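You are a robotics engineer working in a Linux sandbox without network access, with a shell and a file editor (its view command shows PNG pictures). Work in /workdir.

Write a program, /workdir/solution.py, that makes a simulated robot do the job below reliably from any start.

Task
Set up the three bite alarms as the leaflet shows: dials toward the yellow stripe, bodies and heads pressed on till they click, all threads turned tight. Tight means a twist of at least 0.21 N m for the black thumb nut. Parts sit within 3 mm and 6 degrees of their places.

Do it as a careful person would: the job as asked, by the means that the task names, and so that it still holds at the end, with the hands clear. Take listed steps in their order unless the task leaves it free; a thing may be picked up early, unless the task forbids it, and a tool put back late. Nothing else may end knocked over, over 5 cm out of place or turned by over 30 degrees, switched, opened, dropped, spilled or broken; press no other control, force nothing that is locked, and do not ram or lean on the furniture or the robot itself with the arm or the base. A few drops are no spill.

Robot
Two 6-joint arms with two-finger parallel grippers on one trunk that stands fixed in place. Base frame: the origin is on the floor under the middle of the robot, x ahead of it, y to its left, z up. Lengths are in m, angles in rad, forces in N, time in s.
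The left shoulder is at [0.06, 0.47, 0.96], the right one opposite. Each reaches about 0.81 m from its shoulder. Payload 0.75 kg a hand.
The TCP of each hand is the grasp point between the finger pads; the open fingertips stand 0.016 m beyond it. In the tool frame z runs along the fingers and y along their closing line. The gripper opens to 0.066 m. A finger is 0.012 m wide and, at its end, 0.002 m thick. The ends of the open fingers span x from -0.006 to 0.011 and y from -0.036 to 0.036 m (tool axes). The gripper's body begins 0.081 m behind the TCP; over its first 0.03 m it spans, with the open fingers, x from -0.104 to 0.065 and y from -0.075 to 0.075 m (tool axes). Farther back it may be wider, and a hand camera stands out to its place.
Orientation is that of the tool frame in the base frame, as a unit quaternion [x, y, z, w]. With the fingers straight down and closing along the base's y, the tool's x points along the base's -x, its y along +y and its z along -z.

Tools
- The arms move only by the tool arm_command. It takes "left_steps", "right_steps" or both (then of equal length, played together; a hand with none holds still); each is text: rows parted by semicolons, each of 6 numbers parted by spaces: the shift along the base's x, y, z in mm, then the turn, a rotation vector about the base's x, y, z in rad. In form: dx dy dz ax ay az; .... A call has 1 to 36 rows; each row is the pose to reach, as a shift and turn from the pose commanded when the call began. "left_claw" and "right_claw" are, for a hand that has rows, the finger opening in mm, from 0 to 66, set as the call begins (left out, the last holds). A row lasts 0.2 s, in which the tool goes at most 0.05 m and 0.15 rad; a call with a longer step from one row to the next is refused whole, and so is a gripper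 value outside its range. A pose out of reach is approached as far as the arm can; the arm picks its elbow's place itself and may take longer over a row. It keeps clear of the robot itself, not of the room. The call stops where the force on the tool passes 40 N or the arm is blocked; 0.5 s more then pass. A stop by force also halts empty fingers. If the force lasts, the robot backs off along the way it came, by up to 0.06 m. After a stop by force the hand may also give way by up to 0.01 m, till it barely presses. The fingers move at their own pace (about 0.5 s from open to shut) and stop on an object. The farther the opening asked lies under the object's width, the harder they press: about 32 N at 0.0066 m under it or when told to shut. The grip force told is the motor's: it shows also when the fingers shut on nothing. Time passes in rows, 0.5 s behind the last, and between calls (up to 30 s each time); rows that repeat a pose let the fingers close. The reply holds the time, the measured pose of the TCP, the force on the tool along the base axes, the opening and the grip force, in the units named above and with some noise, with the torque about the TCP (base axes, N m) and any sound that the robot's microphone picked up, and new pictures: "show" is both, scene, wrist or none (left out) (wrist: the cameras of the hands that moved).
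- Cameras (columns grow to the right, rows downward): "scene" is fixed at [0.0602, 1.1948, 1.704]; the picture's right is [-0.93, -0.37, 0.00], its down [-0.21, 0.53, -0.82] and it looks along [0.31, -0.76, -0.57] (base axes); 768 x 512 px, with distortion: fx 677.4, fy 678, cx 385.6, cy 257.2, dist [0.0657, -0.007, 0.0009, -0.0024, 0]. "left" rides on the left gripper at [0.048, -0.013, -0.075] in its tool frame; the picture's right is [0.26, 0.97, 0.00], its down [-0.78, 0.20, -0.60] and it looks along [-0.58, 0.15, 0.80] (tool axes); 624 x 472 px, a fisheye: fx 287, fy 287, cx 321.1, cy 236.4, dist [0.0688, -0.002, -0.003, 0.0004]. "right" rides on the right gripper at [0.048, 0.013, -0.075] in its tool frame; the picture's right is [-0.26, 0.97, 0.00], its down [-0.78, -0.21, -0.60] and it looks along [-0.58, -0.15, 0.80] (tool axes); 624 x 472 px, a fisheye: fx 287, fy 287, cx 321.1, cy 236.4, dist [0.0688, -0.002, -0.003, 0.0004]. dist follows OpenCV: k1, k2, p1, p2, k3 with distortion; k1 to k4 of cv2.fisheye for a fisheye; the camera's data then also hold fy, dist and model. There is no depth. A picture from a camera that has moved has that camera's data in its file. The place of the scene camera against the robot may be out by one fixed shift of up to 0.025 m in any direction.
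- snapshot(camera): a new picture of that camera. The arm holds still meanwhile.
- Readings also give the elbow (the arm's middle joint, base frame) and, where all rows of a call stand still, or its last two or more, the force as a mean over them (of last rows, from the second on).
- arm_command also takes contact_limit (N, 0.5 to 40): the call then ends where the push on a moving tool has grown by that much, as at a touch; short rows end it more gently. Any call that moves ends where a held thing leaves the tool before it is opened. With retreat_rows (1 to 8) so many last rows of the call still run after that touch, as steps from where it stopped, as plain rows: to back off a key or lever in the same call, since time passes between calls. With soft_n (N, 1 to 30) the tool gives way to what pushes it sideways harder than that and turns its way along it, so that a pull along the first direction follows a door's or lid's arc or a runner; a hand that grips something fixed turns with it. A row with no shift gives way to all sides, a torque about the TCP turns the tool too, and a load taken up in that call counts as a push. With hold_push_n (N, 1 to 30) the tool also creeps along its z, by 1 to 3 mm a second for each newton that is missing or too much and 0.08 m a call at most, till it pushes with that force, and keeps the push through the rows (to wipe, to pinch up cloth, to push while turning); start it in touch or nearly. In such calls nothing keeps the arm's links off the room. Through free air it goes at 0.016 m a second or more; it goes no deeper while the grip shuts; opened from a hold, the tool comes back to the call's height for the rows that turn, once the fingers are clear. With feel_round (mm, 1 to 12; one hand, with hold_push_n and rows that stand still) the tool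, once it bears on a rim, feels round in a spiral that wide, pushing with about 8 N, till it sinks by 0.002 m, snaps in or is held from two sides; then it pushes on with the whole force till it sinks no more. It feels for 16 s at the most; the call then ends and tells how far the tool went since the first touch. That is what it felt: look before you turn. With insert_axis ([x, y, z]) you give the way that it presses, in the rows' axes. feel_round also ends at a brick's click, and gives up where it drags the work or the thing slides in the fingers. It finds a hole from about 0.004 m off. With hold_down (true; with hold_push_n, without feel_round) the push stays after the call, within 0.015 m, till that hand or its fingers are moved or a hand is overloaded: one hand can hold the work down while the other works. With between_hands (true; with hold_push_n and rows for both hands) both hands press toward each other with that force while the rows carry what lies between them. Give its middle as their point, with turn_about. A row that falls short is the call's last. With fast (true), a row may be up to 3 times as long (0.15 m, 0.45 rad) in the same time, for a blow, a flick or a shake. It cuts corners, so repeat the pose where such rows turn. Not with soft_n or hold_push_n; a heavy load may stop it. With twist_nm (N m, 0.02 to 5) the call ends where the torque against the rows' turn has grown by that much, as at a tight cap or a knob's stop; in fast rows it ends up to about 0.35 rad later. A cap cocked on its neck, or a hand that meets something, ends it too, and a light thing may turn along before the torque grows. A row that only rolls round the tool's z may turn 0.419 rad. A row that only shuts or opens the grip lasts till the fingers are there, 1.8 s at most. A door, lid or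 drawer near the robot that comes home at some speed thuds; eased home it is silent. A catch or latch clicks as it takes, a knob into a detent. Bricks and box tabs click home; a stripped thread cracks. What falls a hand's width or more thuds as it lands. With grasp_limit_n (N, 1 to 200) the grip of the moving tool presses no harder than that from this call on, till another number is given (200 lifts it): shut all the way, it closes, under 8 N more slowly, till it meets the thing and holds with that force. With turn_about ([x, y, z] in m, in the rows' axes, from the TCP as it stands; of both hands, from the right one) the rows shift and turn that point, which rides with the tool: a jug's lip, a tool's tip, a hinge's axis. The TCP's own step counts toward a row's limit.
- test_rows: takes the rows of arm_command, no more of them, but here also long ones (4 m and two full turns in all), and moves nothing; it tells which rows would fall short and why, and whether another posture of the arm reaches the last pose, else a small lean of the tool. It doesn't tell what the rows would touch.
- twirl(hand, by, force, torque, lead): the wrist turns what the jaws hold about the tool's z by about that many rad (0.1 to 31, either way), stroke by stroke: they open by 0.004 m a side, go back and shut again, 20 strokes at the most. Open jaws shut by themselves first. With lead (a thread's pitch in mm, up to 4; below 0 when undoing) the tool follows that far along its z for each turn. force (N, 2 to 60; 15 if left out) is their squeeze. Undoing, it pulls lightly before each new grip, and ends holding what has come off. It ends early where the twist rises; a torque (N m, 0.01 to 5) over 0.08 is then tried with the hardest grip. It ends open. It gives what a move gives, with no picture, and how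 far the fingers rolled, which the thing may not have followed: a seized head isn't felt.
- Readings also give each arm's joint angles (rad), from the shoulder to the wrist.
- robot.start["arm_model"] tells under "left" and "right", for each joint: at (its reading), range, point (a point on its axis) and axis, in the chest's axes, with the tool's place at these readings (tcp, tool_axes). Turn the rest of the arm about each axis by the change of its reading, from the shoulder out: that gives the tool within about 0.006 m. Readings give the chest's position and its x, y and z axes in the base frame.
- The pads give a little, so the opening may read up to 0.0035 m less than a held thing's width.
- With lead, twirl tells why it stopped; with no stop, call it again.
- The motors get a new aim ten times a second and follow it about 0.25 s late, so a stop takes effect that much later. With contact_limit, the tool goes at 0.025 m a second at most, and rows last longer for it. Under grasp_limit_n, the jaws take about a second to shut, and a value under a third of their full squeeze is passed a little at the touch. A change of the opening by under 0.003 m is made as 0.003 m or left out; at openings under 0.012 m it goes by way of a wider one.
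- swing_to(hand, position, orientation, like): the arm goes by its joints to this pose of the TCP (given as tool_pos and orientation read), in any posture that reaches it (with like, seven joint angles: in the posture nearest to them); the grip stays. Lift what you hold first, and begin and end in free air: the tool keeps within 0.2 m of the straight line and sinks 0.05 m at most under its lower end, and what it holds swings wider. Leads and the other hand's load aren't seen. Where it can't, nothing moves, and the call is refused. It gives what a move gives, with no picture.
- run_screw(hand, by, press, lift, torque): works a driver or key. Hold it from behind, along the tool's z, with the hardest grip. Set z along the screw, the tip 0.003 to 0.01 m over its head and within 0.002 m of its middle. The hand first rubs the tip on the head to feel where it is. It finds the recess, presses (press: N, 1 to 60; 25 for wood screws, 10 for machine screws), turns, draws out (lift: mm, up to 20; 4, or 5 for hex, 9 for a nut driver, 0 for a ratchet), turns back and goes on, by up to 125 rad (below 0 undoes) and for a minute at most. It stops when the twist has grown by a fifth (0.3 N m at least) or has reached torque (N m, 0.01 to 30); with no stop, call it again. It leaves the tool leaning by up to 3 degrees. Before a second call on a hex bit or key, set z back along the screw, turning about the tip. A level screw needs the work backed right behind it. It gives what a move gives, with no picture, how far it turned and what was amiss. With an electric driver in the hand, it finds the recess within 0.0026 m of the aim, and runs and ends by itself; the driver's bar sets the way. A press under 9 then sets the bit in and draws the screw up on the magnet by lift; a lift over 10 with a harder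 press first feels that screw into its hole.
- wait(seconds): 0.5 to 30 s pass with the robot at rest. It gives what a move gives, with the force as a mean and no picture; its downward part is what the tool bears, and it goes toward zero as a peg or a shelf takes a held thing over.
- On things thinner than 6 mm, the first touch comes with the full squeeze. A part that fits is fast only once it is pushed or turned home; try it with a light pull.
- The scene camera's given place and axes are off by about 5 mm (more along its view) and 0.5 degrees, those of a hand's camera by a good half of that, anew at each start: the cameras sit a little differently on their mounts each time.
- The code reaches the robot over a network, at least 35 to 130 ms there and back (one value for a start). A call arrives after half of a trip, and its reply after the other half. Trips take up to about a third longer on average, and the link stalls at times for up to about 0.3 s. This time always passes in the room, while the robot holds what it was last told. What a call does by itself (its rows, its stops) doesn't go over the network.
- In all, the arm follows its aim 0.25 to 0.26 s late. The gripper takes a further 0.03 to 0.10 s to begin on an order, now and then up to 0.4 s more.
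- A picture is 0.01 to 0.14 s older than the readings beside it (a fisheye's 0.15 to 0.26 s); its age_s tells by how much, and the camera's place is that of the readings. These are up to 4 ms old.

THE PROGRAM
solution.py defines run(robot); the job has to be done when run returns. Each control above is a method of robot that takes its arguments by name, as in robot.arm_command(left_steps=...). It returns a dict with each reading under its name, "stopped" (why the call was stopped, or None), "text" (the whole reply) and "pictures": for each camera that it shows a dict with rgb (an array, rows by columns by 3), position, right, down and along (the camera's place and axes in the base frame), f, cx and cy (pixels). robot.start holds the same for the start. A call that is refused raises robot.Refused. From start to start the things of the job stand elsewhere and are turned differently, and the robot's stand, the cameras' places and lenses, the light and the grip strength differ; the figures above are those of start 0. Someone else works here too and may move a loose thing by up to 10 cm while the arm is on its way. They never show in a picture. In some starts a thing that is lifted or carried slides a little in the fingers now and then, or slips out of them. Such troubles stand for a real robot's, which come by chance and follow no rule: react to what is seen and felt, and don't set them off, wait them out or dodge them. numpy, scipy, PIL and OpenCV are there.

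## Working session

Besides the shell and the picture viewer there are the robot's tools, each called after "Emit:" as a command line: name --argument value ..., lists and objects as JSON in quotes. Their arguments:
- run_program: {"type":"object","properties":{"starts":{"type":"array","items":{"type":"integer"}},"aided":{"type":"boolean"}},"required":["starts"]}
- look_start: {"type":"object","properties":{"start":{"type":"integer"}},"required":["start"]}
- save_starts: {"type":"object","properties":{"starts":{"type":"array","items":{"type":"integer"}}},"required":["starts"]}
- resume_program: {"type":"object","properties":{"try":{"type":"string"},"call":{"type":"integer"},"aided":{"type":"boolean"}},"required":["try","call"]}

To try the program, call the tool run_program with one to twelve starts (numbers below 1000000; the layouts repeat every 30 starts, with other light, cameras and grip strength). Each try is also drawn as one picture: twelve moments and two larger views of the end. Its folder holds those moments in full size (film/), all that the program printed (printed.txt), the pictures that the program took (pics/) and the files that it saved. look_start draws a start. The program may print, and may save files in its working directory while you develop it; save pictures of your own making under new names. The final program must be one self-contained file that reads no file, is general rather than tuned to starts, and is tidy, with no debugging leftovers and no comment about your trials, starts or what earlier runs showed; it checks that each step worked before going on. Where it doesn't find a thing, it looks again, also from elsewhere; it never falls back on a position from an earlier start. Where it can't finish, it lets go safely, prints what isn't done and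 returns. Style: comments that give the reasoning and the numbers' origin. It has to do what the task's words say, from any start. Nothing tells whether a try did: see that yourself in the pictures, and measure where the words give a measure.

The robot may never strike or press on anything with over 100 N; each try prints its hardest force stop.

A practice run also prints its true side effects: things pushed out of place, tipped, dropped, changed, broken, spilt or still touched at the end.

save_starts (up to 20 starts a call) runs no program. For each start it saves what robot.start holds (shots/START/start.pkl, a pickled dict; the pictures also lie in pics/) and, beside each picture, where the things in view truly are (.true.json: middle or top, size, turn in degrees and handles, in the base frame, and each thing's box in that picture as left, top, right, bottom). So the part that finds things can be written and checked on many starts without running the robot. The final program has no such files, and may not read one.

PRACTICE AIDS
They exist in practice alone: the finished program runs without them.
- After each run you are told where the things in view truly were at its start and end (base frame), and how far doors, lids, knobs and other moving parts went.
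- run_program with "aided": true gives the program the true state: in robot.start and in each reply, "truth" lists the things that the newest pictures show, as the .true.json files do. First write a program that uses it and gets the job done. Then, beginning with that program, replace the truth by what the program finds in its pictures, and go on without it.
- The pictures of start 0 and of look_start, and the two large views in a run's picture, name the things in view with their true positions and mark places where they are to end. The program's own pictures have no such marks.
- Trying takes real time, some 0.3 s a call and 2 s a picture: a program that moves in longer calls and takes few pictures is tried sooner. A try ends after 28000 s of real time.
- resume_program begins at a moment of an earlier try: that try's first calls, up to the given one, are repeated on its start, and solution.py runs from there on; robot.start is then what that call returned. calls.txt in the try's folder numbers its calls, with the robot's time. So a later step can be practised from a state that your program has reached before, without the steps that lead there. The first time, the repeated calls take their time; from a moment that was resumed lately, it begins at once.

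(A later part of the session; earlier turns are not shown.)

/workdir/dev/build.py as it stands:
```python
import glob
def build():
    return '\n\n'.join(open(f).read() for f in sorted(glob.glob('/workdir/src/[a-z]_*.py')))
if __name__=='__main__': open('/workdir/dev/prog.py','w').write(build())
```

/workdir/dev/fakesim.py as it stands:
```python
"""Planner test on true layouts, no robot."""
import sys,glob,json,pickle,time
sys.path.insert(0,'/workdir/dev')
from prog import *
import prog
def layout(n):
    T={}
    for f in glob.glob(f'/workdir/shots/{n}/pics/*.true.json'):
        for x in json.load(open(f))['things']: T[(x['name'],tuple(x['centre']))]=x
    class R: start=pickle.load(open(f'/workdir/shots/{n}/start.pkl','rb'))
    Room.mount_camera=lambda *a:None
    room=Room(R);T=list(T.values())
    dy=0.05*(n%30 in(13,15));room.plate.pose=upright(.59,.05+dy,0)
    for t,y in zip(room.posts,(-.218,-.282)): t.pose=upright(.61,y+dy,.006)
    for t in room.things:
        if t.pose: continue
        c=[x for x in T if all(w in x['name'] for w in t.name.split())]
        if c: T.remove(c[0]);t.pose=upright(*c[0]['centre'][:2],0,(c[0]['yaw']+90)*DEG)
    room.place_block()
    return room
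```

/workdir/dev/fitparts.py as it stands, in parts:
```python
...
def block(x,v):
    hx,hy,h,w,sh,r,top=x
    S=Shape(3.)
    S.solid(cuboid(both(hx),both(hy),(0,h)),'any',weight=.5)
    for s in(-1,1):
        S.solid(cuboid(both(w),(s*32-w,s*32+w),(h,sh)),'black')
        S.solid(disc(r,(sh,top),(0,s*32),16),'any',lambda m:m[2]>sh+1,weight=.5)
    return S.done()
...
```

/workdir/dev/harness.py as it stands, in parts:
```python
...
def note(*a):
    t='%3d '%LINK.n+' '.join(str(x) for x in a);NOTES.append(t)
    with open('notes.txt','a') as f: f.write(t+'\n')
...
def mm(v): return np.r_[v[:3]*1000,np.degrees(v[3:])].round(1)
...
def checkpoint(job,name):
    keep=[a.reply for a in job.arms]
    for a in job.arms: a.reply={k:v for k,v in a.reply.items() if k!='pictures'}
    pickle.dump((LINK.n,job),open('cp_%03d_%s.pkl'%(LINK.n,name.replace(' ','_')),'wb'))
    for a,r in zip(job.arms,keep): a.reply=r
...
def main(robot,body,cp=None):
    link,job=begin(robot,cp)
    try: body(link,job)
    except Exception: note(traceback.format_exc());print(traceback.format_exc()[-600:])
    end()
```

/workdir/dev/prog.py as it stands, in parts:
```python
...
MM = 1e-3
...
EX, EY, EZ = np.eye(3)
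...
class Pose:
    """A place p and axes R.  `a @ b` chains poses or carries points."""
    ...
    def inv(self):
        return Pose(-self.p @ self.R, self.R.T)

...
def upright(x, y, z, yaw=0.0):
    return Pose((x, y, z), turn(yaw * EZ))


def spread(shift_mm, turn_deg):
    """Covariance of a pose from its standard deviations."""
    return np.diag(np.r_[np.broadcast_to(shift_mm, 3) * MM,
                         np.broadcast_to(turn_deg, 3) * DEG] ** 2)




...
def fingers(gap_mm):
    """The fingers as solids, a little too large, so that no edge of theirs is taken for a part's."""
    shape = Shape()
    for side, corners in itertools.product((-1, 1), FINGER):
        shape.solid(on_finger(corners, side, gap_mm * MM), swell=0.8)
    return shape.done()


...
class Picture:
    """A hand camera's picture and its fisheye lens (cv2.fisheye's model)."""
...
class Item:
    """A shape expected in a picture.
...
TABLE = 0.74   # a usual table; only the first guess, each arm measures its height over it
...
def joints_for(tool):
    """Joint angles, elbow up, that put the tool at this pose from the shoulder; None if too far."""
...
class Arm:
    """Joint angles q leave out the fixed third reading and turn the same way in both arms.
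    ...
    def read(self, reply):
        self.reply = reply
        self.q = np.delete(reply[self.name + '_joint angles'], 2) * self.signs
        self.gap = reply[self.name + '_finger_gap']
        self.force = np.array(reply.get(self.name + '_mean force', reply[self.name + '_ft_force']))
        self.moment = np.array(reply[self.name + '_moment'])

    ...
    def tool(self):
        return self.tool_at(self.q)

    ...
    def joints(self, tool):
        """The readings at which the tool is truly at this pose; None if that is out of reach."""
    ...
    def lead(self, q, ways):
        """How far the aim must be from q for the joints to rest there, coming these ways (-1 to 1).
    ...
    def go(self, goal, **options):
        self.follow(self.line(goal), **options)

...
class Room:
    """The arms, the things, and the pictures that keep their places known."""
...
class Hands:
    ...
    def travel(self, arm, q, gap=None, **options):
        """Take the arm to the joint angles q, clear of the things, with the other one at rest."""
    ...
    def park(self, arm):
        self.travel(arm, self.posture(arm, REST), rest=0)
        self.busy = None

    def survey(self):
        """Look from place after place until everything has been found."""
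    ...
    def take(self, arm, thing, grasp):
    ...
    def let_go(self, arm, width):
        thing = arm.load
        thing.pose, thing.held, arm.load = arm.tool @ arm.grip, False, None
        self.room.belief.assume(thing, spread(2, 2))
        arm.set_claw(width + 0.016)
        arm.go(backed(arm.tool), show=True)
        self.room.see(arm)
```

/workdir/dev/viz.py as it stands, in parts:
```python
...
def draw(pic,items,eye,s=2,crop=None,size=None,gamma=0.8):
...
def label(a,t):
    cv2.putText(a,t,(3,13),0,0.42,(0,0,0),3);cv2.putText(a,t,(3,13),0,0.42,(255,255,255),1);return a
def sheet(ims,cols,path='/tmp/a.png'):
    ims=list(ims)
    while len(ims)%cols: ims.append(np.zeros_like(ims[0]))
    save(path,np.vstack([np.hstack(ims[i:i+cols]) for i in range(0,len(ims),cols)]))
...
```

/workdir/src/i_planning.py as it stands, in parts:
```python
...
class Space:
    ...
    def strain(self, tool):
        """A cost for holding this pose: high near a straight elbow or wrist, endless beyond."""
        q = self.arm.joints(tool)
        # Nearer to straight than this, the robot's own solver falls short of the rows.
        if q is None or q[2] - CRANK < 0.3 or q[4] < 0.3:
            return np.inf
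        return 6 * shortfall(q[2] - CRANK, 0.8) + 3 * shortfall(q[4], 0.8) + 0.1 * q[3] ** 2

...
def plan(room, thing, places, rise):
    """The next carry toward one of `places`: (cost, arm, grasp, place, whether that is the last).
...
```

```bash
cd /workdir; sed -i 's/ + 0.1 \* q\[3\] \*\* 2$/ + 0.1 * q[3] ** 2 + 0.02 * q[5] ** 4/' src/i_planning.py
cat > dev/view.py <<'E'
"""view.py RUN n[:crop] ... : overlays of logged looks; crop = f (full), l (load), or thing index"""
import sys,pickle,json,glob;sys.path.insert(0,'/workdir/dev')
from prog import *
exec(open('/workdir/dev/viz.py').read())
from PIL import Image
def picdata(f):
    d=json.load(open(f[:-4]+'.json'));d['rgb']=np.array(Image.open(f).convert('RGB'));return d
def shapes():
    class R: start=start(0)
    m=Room.mount_camera;Room.mount_camera=lambda *a:None;r=Room(R);Room.mount_camera=m;return r
def picfile(run,n,arm):
    return f'{run}/pics/%03d_{arm}.png'%(n+OFF.get(run,0))
OFF={}
if __name__=='__main__':
    run=glob.glob(f'/workdir/runs/{sys.argv[1]}*')[0];L={l['n']:l for l in pickle.load(open(run+'/log.pkl','rb'))['looks']};R=shapes();ims=[]
    if not glob.glob(picfile(run,max(L),'*')): OFF[run]=max(int(f.split('/')[-1][:3]) for f in glob.glob(run+'/pics/*t.png'))-max(L)
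    for a in sys.argv[2:]:
        n,_,crop=a.partition(':');l=L[min(L,key=lambda k:abs(k-int(n)))];pic=Picture(picdata(picfile(run,l['n'],l['arm'])),l['balance'])
        items=[Item(t.shape,p) for t,(_,p,held,_,_) in zip(R.things,l['things']) if p and not held]
        if l['load'] is not None: items.insert(0,Item(R.things[l['load']].shape,l['mount'].inv@l['grip'],None,True))
        items.append(Item(fingers(round(l['gap']/MM)),l['mount'].inv,None,True,False))
        if l['block']: items.append(Item(R.block.shape,l['block'],measured=False))
        if crop[:1]=='r': items=[];crop=crop[1:]
        k=dict(s=1,crop=(0,0,624,472)) if not crop else dict(s=2,crop=(156,100,468,336)) if crop=='c' else dict(s=2,crop=(156,20,468,256)) if crop=='b' else dict(s=4,crop=tuple(int(v)+d for v,d in zip(crop.split(',')*2,(-78,-59,78,59))))
        ims.append(label(draw(pic,items,l['eye'],**k),'%d %s'%(l['n'],' '.join('%s%s%.0f'%(t[0][0]+t[0].split()[-1][:3],t[3][0],t[4]*100) for t in l['things'] if t[3] and t[1]))))
    sheet(ims,min(len(ims),2 if len(ims)==4 else 3))
E
cat > dev/x1.py <<'E'
import sys;sys.path.insert(0,'/workdir/dev')
from harness import *
import harness
def rel(arm,site): 
    P=site().inv@arm.tool@arm.grip
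    return mm(P-Pose())
def rep(tag,arm,site): note(tag,rel(arm,site),'F',arm.force,'m%.2f'%arm.load.match,arm.load.state,'grip',mm(arm.grip-G.pose.inv),'CLICK' if 'click' in arm.heard else '')
def body(link,job):
    global G
    H=Hands(link);room=H.room;H.survey();checkpoint(H,'survey')
    note([(t.name,None) for t in room.things if not t.pose])
    P=lambda:room.plate.pose
    for y in (-70,70):
        post=[p for p in room.posts if p.pose.p[2]<.007][0]
        sites=[upright(0,y*MM,.008,k*np.pi/2) for k in range(4)]
        while 1:
            places=[P()@s for s in sites]
            cost,arm,G,place,last=plan(room,post,places,.04);note('plan',arm.name,G.heading,G.tilt,G.height,cost,place.p*1000,last)
            H.take(arm,post,G);note('took',arm.gap,mm(arm.grip-G.pose.inv),post.match)
            site=(lambda:P()@sites[places.index(place)]) if last else (lambda:place)
            at=lambda h:(site()+h*EZ)@arm.grip.inv
            depth=.032 if last else 0
            H.travel(arm,arm.joints(at(depth+.015)),show=True);room.see(arm);rep('over',arm,site)
            for k in range(4):
                arm.grip_cov=arm.grip_cov+spread(.2,.3);arm.go(at(depth+.005),show=True);room.see(arm);rep('steer',arm,site)
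                if np.abs(rel(arm,site)[:2]).max()<.8: break
            if last:
                checkpoint(H,'hover')
                for h in (depth-.006,depth-.016,0,-.005):
                    arm.grip_cov=arm.grip_cov+spread(1,2);arm.go(at(h),show=True,rest=3);room.see(arm);rep('down%.0f'%(h*1000),arm,site)
                    if rel(arm,site)[2]>h*1000+8: break
            else:
                arm.go(at(-.003),show=True,rest=3);room.see(arm);rep('down',arm,site)
            H.let_go(arm,G.width);note('left',mm(site().inv@post.pose-Pose()),post.state,post.match)
            if last: break
    H.park(arm)
def run(robot): main(robot,body)
E
python dev/build.py; cp dev/x1.py solution.py
cat > dev/dry.py <<'E'
"""Dry run of solution.py on a kinematic stand-in with a perfect eye: python dev/dry.py START"""
import sys,os,runpy,time
exec(open('/workdir/dev/fakesim.py').read())
n=int(sys.argv[1]);true=layout(n);os.makedirs('/tmp/dry',exist_ok=True);os.chdir('/tmp/dry');os.system('rm -f /tmp/dry/*')
def mount(room,arm,data): arm.balance=np.ones(3,np.float32);arm.mount=Pose()
Room.mount_camera=mount
def see(room,arm,search=(),**k):
    for a,b in zip(room.things,true.things):
        if not a.pose: a.pose=b.pose
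        a.state,a.match='seen',.8
Room.see=see
class Fake:
    Refused=ValueError
    start=pickle.load(open(f'/workdir/shots/{n}/start.pkl','rb'))
    def __init__(s): s.r=dict(s.start,text='');s.cmd={};s.A={h:Arm(s,h) for h in('left','right')}
    def put(s,h):
        A=s.A[h];q=joints_for(s.cmd[h]);assert q is not None
        q=q-A.lead(q,np.sign(q-A.lead(q,0)-A.q)*(np.abs(q-A.lead(q,0)-A.q)>.005));A.q=q
        s.r=dict(s.r);s.r[h+'_joint angles']=np.insert(q*A.signs,2,0);s.r['clock']+=1;return s.r
    def swing_to(s,hand,position,orientation,like):
        s.cmd[hand]=Pose(np.array(position)-s.A[hand].shoulder-TABLE*EZ,Rotation.from_quat(orientation).as_matrix());return s.put(hand)
    def arm_command(s,**k):
        h='left' if 'left_steps' in k else 'right';R=np.array([list(map(float,x.split())) for x in k[h+'_steps'].split(';')])*([1e-3]*3+[1]*3)
        P=[s.cmd[h]]+[s.cmd[h]+x for x in R];D=np.array([b-a for a,b in zip(P,P[1:])])
        assert len(R)<=36 and np.linalg.norm(D[:,:3],axis=1).max()<.05 and np.linalg.norm(D[:,3:],axis=1).max()<.15
        s.cmd[h]=P[-1];s.r['clock']+=.2*len(R)
        if h+'_claw' in k:
            w=sys._getframe();g=None
            while w and g is None: g=w.f_locals.get('grasp');w=w.f_back
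            s.r[h+'_finger_gap']=k[h+'_claw']*MM or (g.width-.001 if g else 0)
        return s.put(h)
F=Fake();t0=time.time();runpy.run_path('/workdir/solution.py')['run'](F);print('dry: %.0fs cpu, %.0fs robot'%(time.time()-t0,F.r['clock']))
E
python dev/dry.py 0; cut -c1-170 /tmp/dry/notes.txt | tail -30
```

```text
/prog.py", line 770, in send
    self.read(self.robot.arm_command(show='wrist' if show and not rows else 'none', **options))
              ~~~~~~~~~~~~~~~~~~~~~~^^^^^^^^^^^^^^^^^^^^^^^^^^^^^^^^^^^^^^^^^^^^^^^^^^^^^^^^^^
  File "/workdir/dev/harness.py", line 13, in call
    r=getattr(s.r,name)(**k);s.n+=1
  File "/workdir/dev/dry.py", line 25, in arm_command
    assert len(R)<=36 and np.linalg.norm(D[:,:3],axis=1).max()<.05 and np.linalg.norm(D[:,3:],axis=1).max()<.15
           ^^^^^^^^^^^^^^^^^^^^^^^^^^^^^^^^^^^^^^^^^^^^^^^^^^^^^^^^^^^^^^^^^^^^^^^^^^^^^^^^^^^^^^^^^^^^^^^^^^^^
AssertionError

dry: 3s cpu, 65s robot
  File "/workdir/solution.py", line 19, in body
    H.take(arm,post,G);note('took',arm.gap,mm(arm.grip-G.pose.inv),post.match)
    ~~~~~~^^^^^^^^^^^^
  File "/workdir/dev/prog.py", line 1390, in take
    self.travel(arm, arm.joints(backed(goal())), OPEN, show=True)
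    ~~~~~~~~~~~^^^^^^^^^^^^^^^^^^^^^^^^^^^^^^^^^^^^^^^^^^^^^^^^^^
  File "/workdir/dev/prog.py", line 1351, in travel
    self.park(self.busy)
    ~~~~~~~~~^^^^^^^^^^^
  File "/workdir/dev/prog.py", line 1358, in park
    self.travel(arm, self.posture(arm, REST), rest=0)
    ~~~~~~~~~~~^^^^^^^^^^^^^^^^^^^^^^^^^^^^^^^^^^^^^^
  File "/workdir/dev/prog.py", line 1354, in travel
    arm.follow(Space(self.room, arm).route(q, max(gap, arm.gap)),
    ~~~~~~~~~~^^^^^^^^^^^^^^^^^^^^^^^^^^^^^^^^^^^^^^^^^^^^^^^^^^^
               claw=None if arm.load else gap, **options)
               ^^^^^^^^^^^^^^^^^^^^^^^^^^^^^^^^^^^^^^^^^^
  File "/workdir/dev/prog.py", line 792, in follow
    self.send(aims, **options)
    ~~~~~~~~~^^^^^^^^^^^^^^^^^
  File "/workdir/dev/prog.py", line 770, in send
    self.read(self.robot.arm_command(show='wrist' if show and not rows else 'none', **options))
              ~~~~~~~~~~~~~~~~~~~~~~^^^^^^^^^^^^^^^^^^^^^^^^^^^^^^^^^^^^^^^^^^^^^^^^^^^^^^^^^^
  File "/workdir/dev/harness.py", line 13, in call
    r=getattr(s.r,name)(**k);s.n+=1
  File "/workdir/dev/dry.py", line 25, in arm_command
    assert len(R)<=36 and np.linalg.norm(D[:,:3],axis=1).max()<.05 and np.linalg.norm(D[:,3:],axis=1).max()<.15
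           ^^^^^^^^^^^^^^^^^^^^^^^^^^^^^^^^^^^^^^^^^^^^^^^^^^^^^^^^^^^^^^^^^^^^^^^^^^^^^^^^^^^^^^^^^^^^^^^^^^^^
AssertionError
```

```bash
cd /workdir && ls -la src dev && wc -l src/*
```

```text
dev:
total 164
drwxr-xr-x 2 agent agent  4096 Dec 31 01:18 .
drwxr-xr-x 8 agent agent  4096 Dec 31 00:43 ..
-rw-r--r-- 1 agent agent   191 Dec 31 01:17 build.py
-rw-r--r-- 1 agent agent  1954 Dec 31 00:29 camlib.py
-rw-r--r-- 1 agent agent  1368 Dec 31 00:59 data.py
-rw-r--r-- 1 agent agent  2004 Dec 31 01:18 dry.py
-rw-r--r-- 1 agent agent  1296 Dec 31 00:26 ex1.py
-rw-r--r-- 1 agent agent  2008 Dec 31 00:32 ex2.py
-rw-r--r-- 1 agent agent   866 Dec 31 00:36 ex3.py
-rw-r--r-- 1 agent agent  1215 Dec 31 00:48 ex4.py
-rw-r--r-- 1 agent agent  2508 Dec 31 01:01 ex5.py
-rw-r--r-- 1 agent agent  1541 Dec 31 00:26 exlib.py
-rw-r--r-- 1 agent agent   859 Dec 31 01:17 fakesim.py
-rw-r--r-- 1 agent agent  3955 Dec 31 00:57 fitparts.py
-rw-r--r-- 1 agent agent  2699 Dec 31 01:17 harness.py
-rw-r--r-- 1 agent agent  1955 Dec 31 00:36 kin0.py
-rw-r--r-- 1 agent agent   176 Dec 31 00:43 ld.py
-rw-r--r-- 1 agent agent   531 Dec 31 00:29 mont.py
-rw-r--r-- 1 agent agent 66500 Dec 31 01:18 prog.py
-rw-r--r-- 1 agent agent   917 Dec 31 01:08 replay.py
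-rw-r--r-- 1 agent agent  1056 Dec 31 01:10 t_survey.py
-rw-r--r-- 1 agent agent  1955 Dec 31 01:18 view.py
-rw-r--r-- 1 agent agent  3716 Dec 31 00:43 viz.py
-rw-r--r-- 1 agent agent  2024 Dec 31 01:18 x1.py
-rw-r--r-- 1 agent agent   593 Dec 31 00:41 zoom.py

src:
total 92
drwxr-xr-x 2 agent agent  4096 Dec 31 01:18 .
drwxr-xr-x 8 agent agent  4096 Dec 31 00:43 ..
-rw-r--r-- 1 agent agent  2191 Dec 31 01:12 a_base.py
-rw-r--r-- 1 agent agent  5356 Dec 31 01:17 b_shape.py
-rw-r--r-- 1 agent agent  6844 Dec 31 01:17 c_things.py
-rw-r--r-- 1 agent agent 11293 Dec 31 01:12 d_vision.py
-rw-r--r-- 1 agent agent  2458 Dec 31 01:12 e_linkage.py
-rw-r--r-- 1 agent agent  8520 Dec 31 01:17 f_arm.py
-rw-r--r-- 1 agent agent 14009 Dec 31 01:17 g_room.py
-rw-r--r-- 1 agent agent  3857 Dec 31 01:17 h_looking.py
-rw-r--r-- 1 agent agent  7747 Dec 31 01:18 i_planning.py
-rw-r--r-- 1 agent agent  4207 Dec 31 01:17 j_skills.py
   80 src/a_base.py
  115 src/b_shape.py
  150 src/c_things.py
  219 src/d_vision.py
   56 src/e_linkage.py
  183 src/f_arm.py
  280 src/g_room.py
   68 src/h_looking.py
  154 src/i_planning.py
   93 src/j_skills.py
 1398 total
```

```bash
cd /workdir && cat src/a_base.py src/e_linkage.py src/f_arm.py
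```

```text
import functools
import itertools
import math

import cv2
import numpy as np
from scipy.spatial import ConvexHull
from scipy.spatial.transform import Rotation

MM = 1e-3
DEG = np.pi / 180
EX, EY, EZ = np.eye(3)


# ---------------------------------------------------------------------------
# Poses
# ---------------------------------------------------------------------------

def turn(vector):
    """Rotation matrix of a rotation vector."""
    return cv2.Rodrigues(np.asarray(vector, float))[0]


def turn_of(matrix):
    """Rotation vector of a rotation matrix."""
    return Rotation.from_matrix(matrix).as_rotvec()


def unit(v):
    return v / (np.linalg.norm(v, axis=-1, keepdims=True) + 1e-12)


def wrap(angle, period=2 * np.pi):
    return (angle + period / 2) % period - period / 2


class Pose:
    """A place p and axes R.  `a @ b` chains poses or carries points."""

    def __init__(self, p=(0, 0, 0), R=np.eye(3)):
        self.p, self.R = np.array(p, float), R

    def __matmul__(self, other):
        if isinstance(other, Pose):
            return Pose(self.p + self.R @ other.p, self.R @ other.R)
        return np.asarray(other) @ self.R.T + self.p

    def __sub__(self, other):
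        """Shift and turn (6 numbers) that lead from `other` to this pose."""
        return np.r_[self.p - other.p, turn_of(self.R @ other.R.T)]

    def __add__(self, step):
        """This pose after a shift (3 numbers) or a shift and turn (6)."""
        step = np.asarray(step, float)
        R = turn(step[3:]) @ self.R if len(step) == 6 else self.R
        return Pose(self.p + step[:3], R)

    @property
    def inv(self):
        return Pose(-self.p @ self.R, self.R.T)

    @property
    def yaw(self):
        return np.arctan2(self.R[1, 0] - self.R[0, 1], self.R[0, 0] + self.R[1, 1])

    @property
    def lean(self):
        return np.arccos(np.clip(self.R[2, 2], -1, 1))


def upright(x, y, z, yaw=0.0):
    return Pose((x, y, z), turn(yaw * EZ))


def spread(shift_mm, turn_deg):
    """Covariance of a pose from its standard deviations."""
    return np.diag(np.r_[np.broadcast_to(shift_mm, 3) * MM,
                         np.broadcast_to(turn_deg, 3) * DEG] ** 2)


# ---------------------------------------------------------------------------
# The arms' geometry.  The room's frame is the base frame raised to the table top.
# ---------------------------------------------------------------------------

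TABLE = 0.74   # a usual table; only the first guess, each arm measures its height over it

# Upper arm, forearm, wrist to TCP, and the crank in the upper arm: from robot.start["arm_model"].
UPPER, FORE, HAND, CRANK = 0.3059, 0.300, 0.1997, 0.196


def about_z(angle):
    c, s = math.cos(angle), math.sin(angle)
    return np.array([[c, -s, 0], [s, c, 0], [0, 0, 1]])


def about_y(angle):
    c, s = math.cos(angle), math.sin(angle)
    return np.array([[c, 0, s], [0, 1, 0], [-s, 0, c]])


def pointing(tilt, heading=0.0):
    """Tool axes with the fingers `tilt` off straight down toward `heading`, camera behind them."""
    return about_z(heading) @ about_y(-tilt) @ np.diag([-1., 1, -1])


def linkage(q):
    """The tool's pose from the shoulder, and each joint's axis and a point on it."""
    waist = about_z(q[0])
    elbow = waist @ about_y(q[1] + CRANK)[:, 2] * UPPER
    forearm = waist @ about_y(q[1] + q[2])
    wrist = elbow + forearm[:, 2] * FORE
    rolled = forearm @ about_z(q[3])
    tool = rolled @ about_y(q[4]) @ about_z(q[5])
    axes = np.array([EZ, waist[:, 1], waist[:, 1], forearm[:, 2], rolled[:, 1], tool[:, 2]])
    points = np.array([0 * EZ, 0 * EZ, elbow, wrist, wrist, wrist])
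    return Pose(wrist + tool[:, 2] * HAND, tool), axes, points


def jacobian(q):
    """The tool's shift and turn per radian of each joint (6 by 6)."""
    tool, axes, points = linkage(q)
    return np.r_[np.cross(axes, tool.p - points).T, axes.T]


def joints_for(tool):
    """Joint angles, elbow up, that put the tool at this pose from the shoulder; None if too far."""
    x, y, z = tool.p - tool.R[:, 2] * HAND
    span = math.hypot(x, y, z)
    if not 0.1 < span < UPPER + FORE:
        return None
    waist, pitch = math.atan2(y, x), math.atan2(math.hypot(x, y), z)
    upper = pitch - math.acos((UPPER ** 2 + span ** 2 - FORE ** 2) / (2 * UPPER * span))
    fore = pitch + math.acos((FORE ** 2 + span ** 2 - UPPER ** 2) / (2 * FORE * span))
    rest = (about_z(waist) @ about_y(fore)).T @ tool.R
    return np.array([waist, upper - CRANK, fore - upper + CRANK, math.atan2(rest[1, 2], rest[0, 2]),
                     math.acos(np.clip(rest[2, 2], -1, 1)), math.atan2(rest[2, 1], -rest[2, 0])])
# ---------------------------------------------------------------------------
# One arm: where it truly is, and how to get its soft joints to a pose
# ---------------------------------------------------------------------------

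class Trouble(Exception):
    """A step did not work out; the job looks again and goes on from what it sees."""


OPEN = 0.066

# Joint stiffness in N m/rad, from the force readings while pressing on the table.
STIFFNESS = np.array([90, 265, 400, 70, 120, 20.])


class Arm:
    """Joint angles q leave out the fixed third reading and turn the same way in both arms.

    `errors` is what the readings miss, learned from the pictures: the joints' offsets (6), the
    sag of shoulder, elbow and wrist (3), shifts of the shoulder (3) and of the fingers (3), and
    a rest (6) that only holds near the posture of the last picture.
    """

    DOUBT = np.r_[0.015, 0.015, 0.015, 0.03, 0.03, 0.07, 0.015, 0.015, 0.015,
                  np.array([4, 4, 12, 3, 3, 3, 1.2, 1.2, 1.2]) * MM, np.full(3, 0.4 * DEG)]

    def __init__(self, robot, name):
        self.robot, self.name = robot, name
        self.side = 1 if name == 'left' else -1
        self.signs = np.array([-self.side, 1, 1, -self.side, 1, -self.side])
        model = robot.start['arm_model'][name]
        self.shoulder = np.add(robot.start['chest position'], model['point'][1]) - TABLE * EZ
        self.limits = np.delete(model['range'], 2, 0) + (0.1, -0.1)
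        self.errors = np.zeros(len(self.DOUBT))
        self.trim = np.zeros(6)   # what this arm's joints trail by beyond `lead`
        self.aim = None           # commanded joints, None while unknown
        self.load = None          # the thing in the fingers
        self.grip = None          # its pose in the tool frame
        self.grip_cov = None
        self.read(robot.start)
        self.anchor = self.q

    def read(self, reply):
        self.reply = reply
        self.q = np.delete(reply[self.name + '_joint angles'], 2) * self.signs
        self.gap = reply[self.name + '_finger_gap']
        self.force = np.array(reply.get(self.name + '_mean force', reply[self.name + '_ft_force']))
        self.moment = np.array(reply[self.name + '_moment'])

    # -- where the tool truly is

    def nearness(self, q):
        """How much of the rest still holds: it fades over about half a radian of joint travel."""
        return math.exp(-np.linalg.norm((q - self.anchor) * (1, 1, 1, 0.5, 0.5, 0.3)) / 0.5)

    @staticmethod
    def bent(q, errors):
        fore = math.sin(q[1] + q[2])
        hand = math.sin(q[1] + q[2] + q[4])
        levers = math.sin(q[1] + CRANK) + fore - 1.5, fore - 0.9, hand - 0.5
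        return q + errors[:6] + np.insert(errors[6:9] * levers, (0, 2, 3), 0)

    def tool_at(self, q, errors=None):
        errors = self.errors if errors is None else errors
        tool = linkage(self.bent(q, errors))[0] @ Pose(errors[12:15])
        return tool + (self.shoulder + errors[9:12]) + self.nearness(q) * errors[15:]

    @property
    def tool(self):
        return self.tool_at(self.q)

    @property
    def eye(self):
        return self.tool @ self.mount

    def joints(self, tool):
        """The readings at which the tool is truly at this pose; None if that is out of reach."""
        errors, rest, q = self.errors, np.zeros(6), None
        for _ in range(2):
            true = joints_for((tool + -rest) @ Pose(-errors[12:15]) + -(self.shoulder + errors[9:12]))
            if true is None:
                return None
            q = 2 * true - self.bent(true - errors[:6], errors) - errors[:6]
            rest = self.nearness(q) * errors[15:]
        return q if (self.limits[:, 0] < q).all() and (q < self.limits[:, 1]).all() else None

    def correct(self, step):
        self.errors = self.errors + step

    def sway(self, point):
        """How the errors shift and turn a point that rides with the tool (6 rows)."""
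        tool = self.tool
        held = Pose(tool.inv @ point)
        return np.array([((self.tool_at(self.q, self.errors + 1e-5 * e) @ held) - (tool @ held)) / 1e-5
                         for e in np.eye(len(self.errors))]).T

    # -- moving

    def lead(self, q, ways):
        """How far the aim must be from q for the joints to rest there, coming these ways (-1 to 1).

        Friction and weight in mrad, fitted to moves in free air; the shoulder's grow with reach.
        """
        tool, axes, points = linkage(q)
        sink = -np.cross(axes, tool.p - 0.1 * tool.R[:, 2] - points)[:, 2]
        friction = np.array([2.6, 2.5 + 39 * sink[1], 8.6, 2.6, 3.8, 3.7])
        weight = np.array([0, -1, 20, 0, -3.5, 0]) - np.array([0, 50, 80, 125, 0, 0]) * sink
        return (friction * ways + weight) * 1e-3 + self.trim

    def swing(self, q):
        """Go to q by the robot's own way.  Only this tells the commanded pose for certain."""
        tool = linkage(q)[0]
        self.read(self.robot.swing_to(
            hand=self.name, position=(tool.p + self.shoulder + TABLE * EZ).tolist(),
            orientation=Rotation.from_matrix(tool.R).as_quat().tolist(),
            like=np.insert(q * self.signs, 2, 0).tolist()))
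        self.aim = q

    def send(self, aims, claw=None, show=False, pace=1.0, rest=2, **options):
        """Command these joint aims in turn, then stand for `rest` rows.

        At pace 1 a row is just under the robot's limit of 0.05 m and 0.15 rad.
        """
        rows, last = [], self.aim
        for aim in aims:
            step = np.abs(np.r_[np.linalg.norm((jacobian((aim + last) / 2) @ (aim - last)).reshape(2, 3),
                                               axis=1) / (0.04, 0.12), (aim - last) / 0.15])
            count = int(step.max() / pace) + 1
            rows += [last + (aim - last) * (i + 1) / count for i in range(count)]
            last = aim
        rows += [last] * rest
        if claw is not None:
            options[self.name + '_claw'] = float(np.clip(claw, 0, OPEN) / MM)
        heard = ''
        while rows:
            batch, rows = rows[:36], rows[36:]
            origin = linkage(self.aim)[0]
            options[self.name + '_steps'] = ';'.join(
                '%.3f %.3f %.3f %.6f %.6f %.6f' % tuple((linkage(row)[0] - origin) / ([MM] * 3 + [1] * 3))
                for row in batch)
            self.read(self.robot.arm_command(show='wrist' if show and not rows else 'none', **options))
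            self.aim = batch[-1]
            heard += self.reply['text']
            if self.reply['stopped']:
                self.aim = self.q
                break
        self.heard = heard
        return self.reply

    def follow(self, path, push=None, **options):
        """Lead the joints along a list of angles.  `push` is a force and torque to add at the end."""
        aims, last, ways = [], self.q, np.zeros(6)
        for q in path:
            # A joint with less than 3 mrad to go is left in the middle of its friction.
            now = np.where(np.abs(q - last) > 0.003, np.sign(q - last), ways)
            if (now != ways)[1:3].any():
                # Take up the big joints' friction first, or the small ones would run ahead.
                aims.append(last + self.lead(last, now))
            aims.append(q + self.lead(q, now))
            before, last, ways = last, q, now
        if push is not None:
            aims.append(aims[-1] + jacobian(last).T @ push / STIFFNESS)
        self.send(aims, **options)
        if push is None and not self.reply['stopped']:
            # Every call ends about 3 mrad off at random; only what is beyond that is learned fast.
            short = (last - self.q) * (np.abs(last - before) > 0.003)
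            self.trim += np.clip(0.6 * short - 0.5 * np.clip(short, -0.006, 0.006), -0.01, 0.01)

    def line(self, goal):
        """Joint angles every 15 mm along the straight way to a tool pose."""
        start = self.tool
        way = goal - start
        count = int(max(np.linalg.norm(way[:3]) / 0.015, np.linalg.norm(way[3:]) / 0.1)) + 1
        path = [self.joints(start + way * (i + 1) / count) for i in range(count)]
        if path[-1] is None:
            raise Trouble('out of reach')
        return [q for q in path if q is not None]

    def go(self, goal, **options):
        self.follow(self.line(goal), **options)

    def set_claw(self, gap, rows=3, **options):
        """Work the fingers with the joints at rest in the middle of their friction."""
        self.send([self.q + self.lead(self.q, 0)], claw=gap, rest=rows, **options)
```

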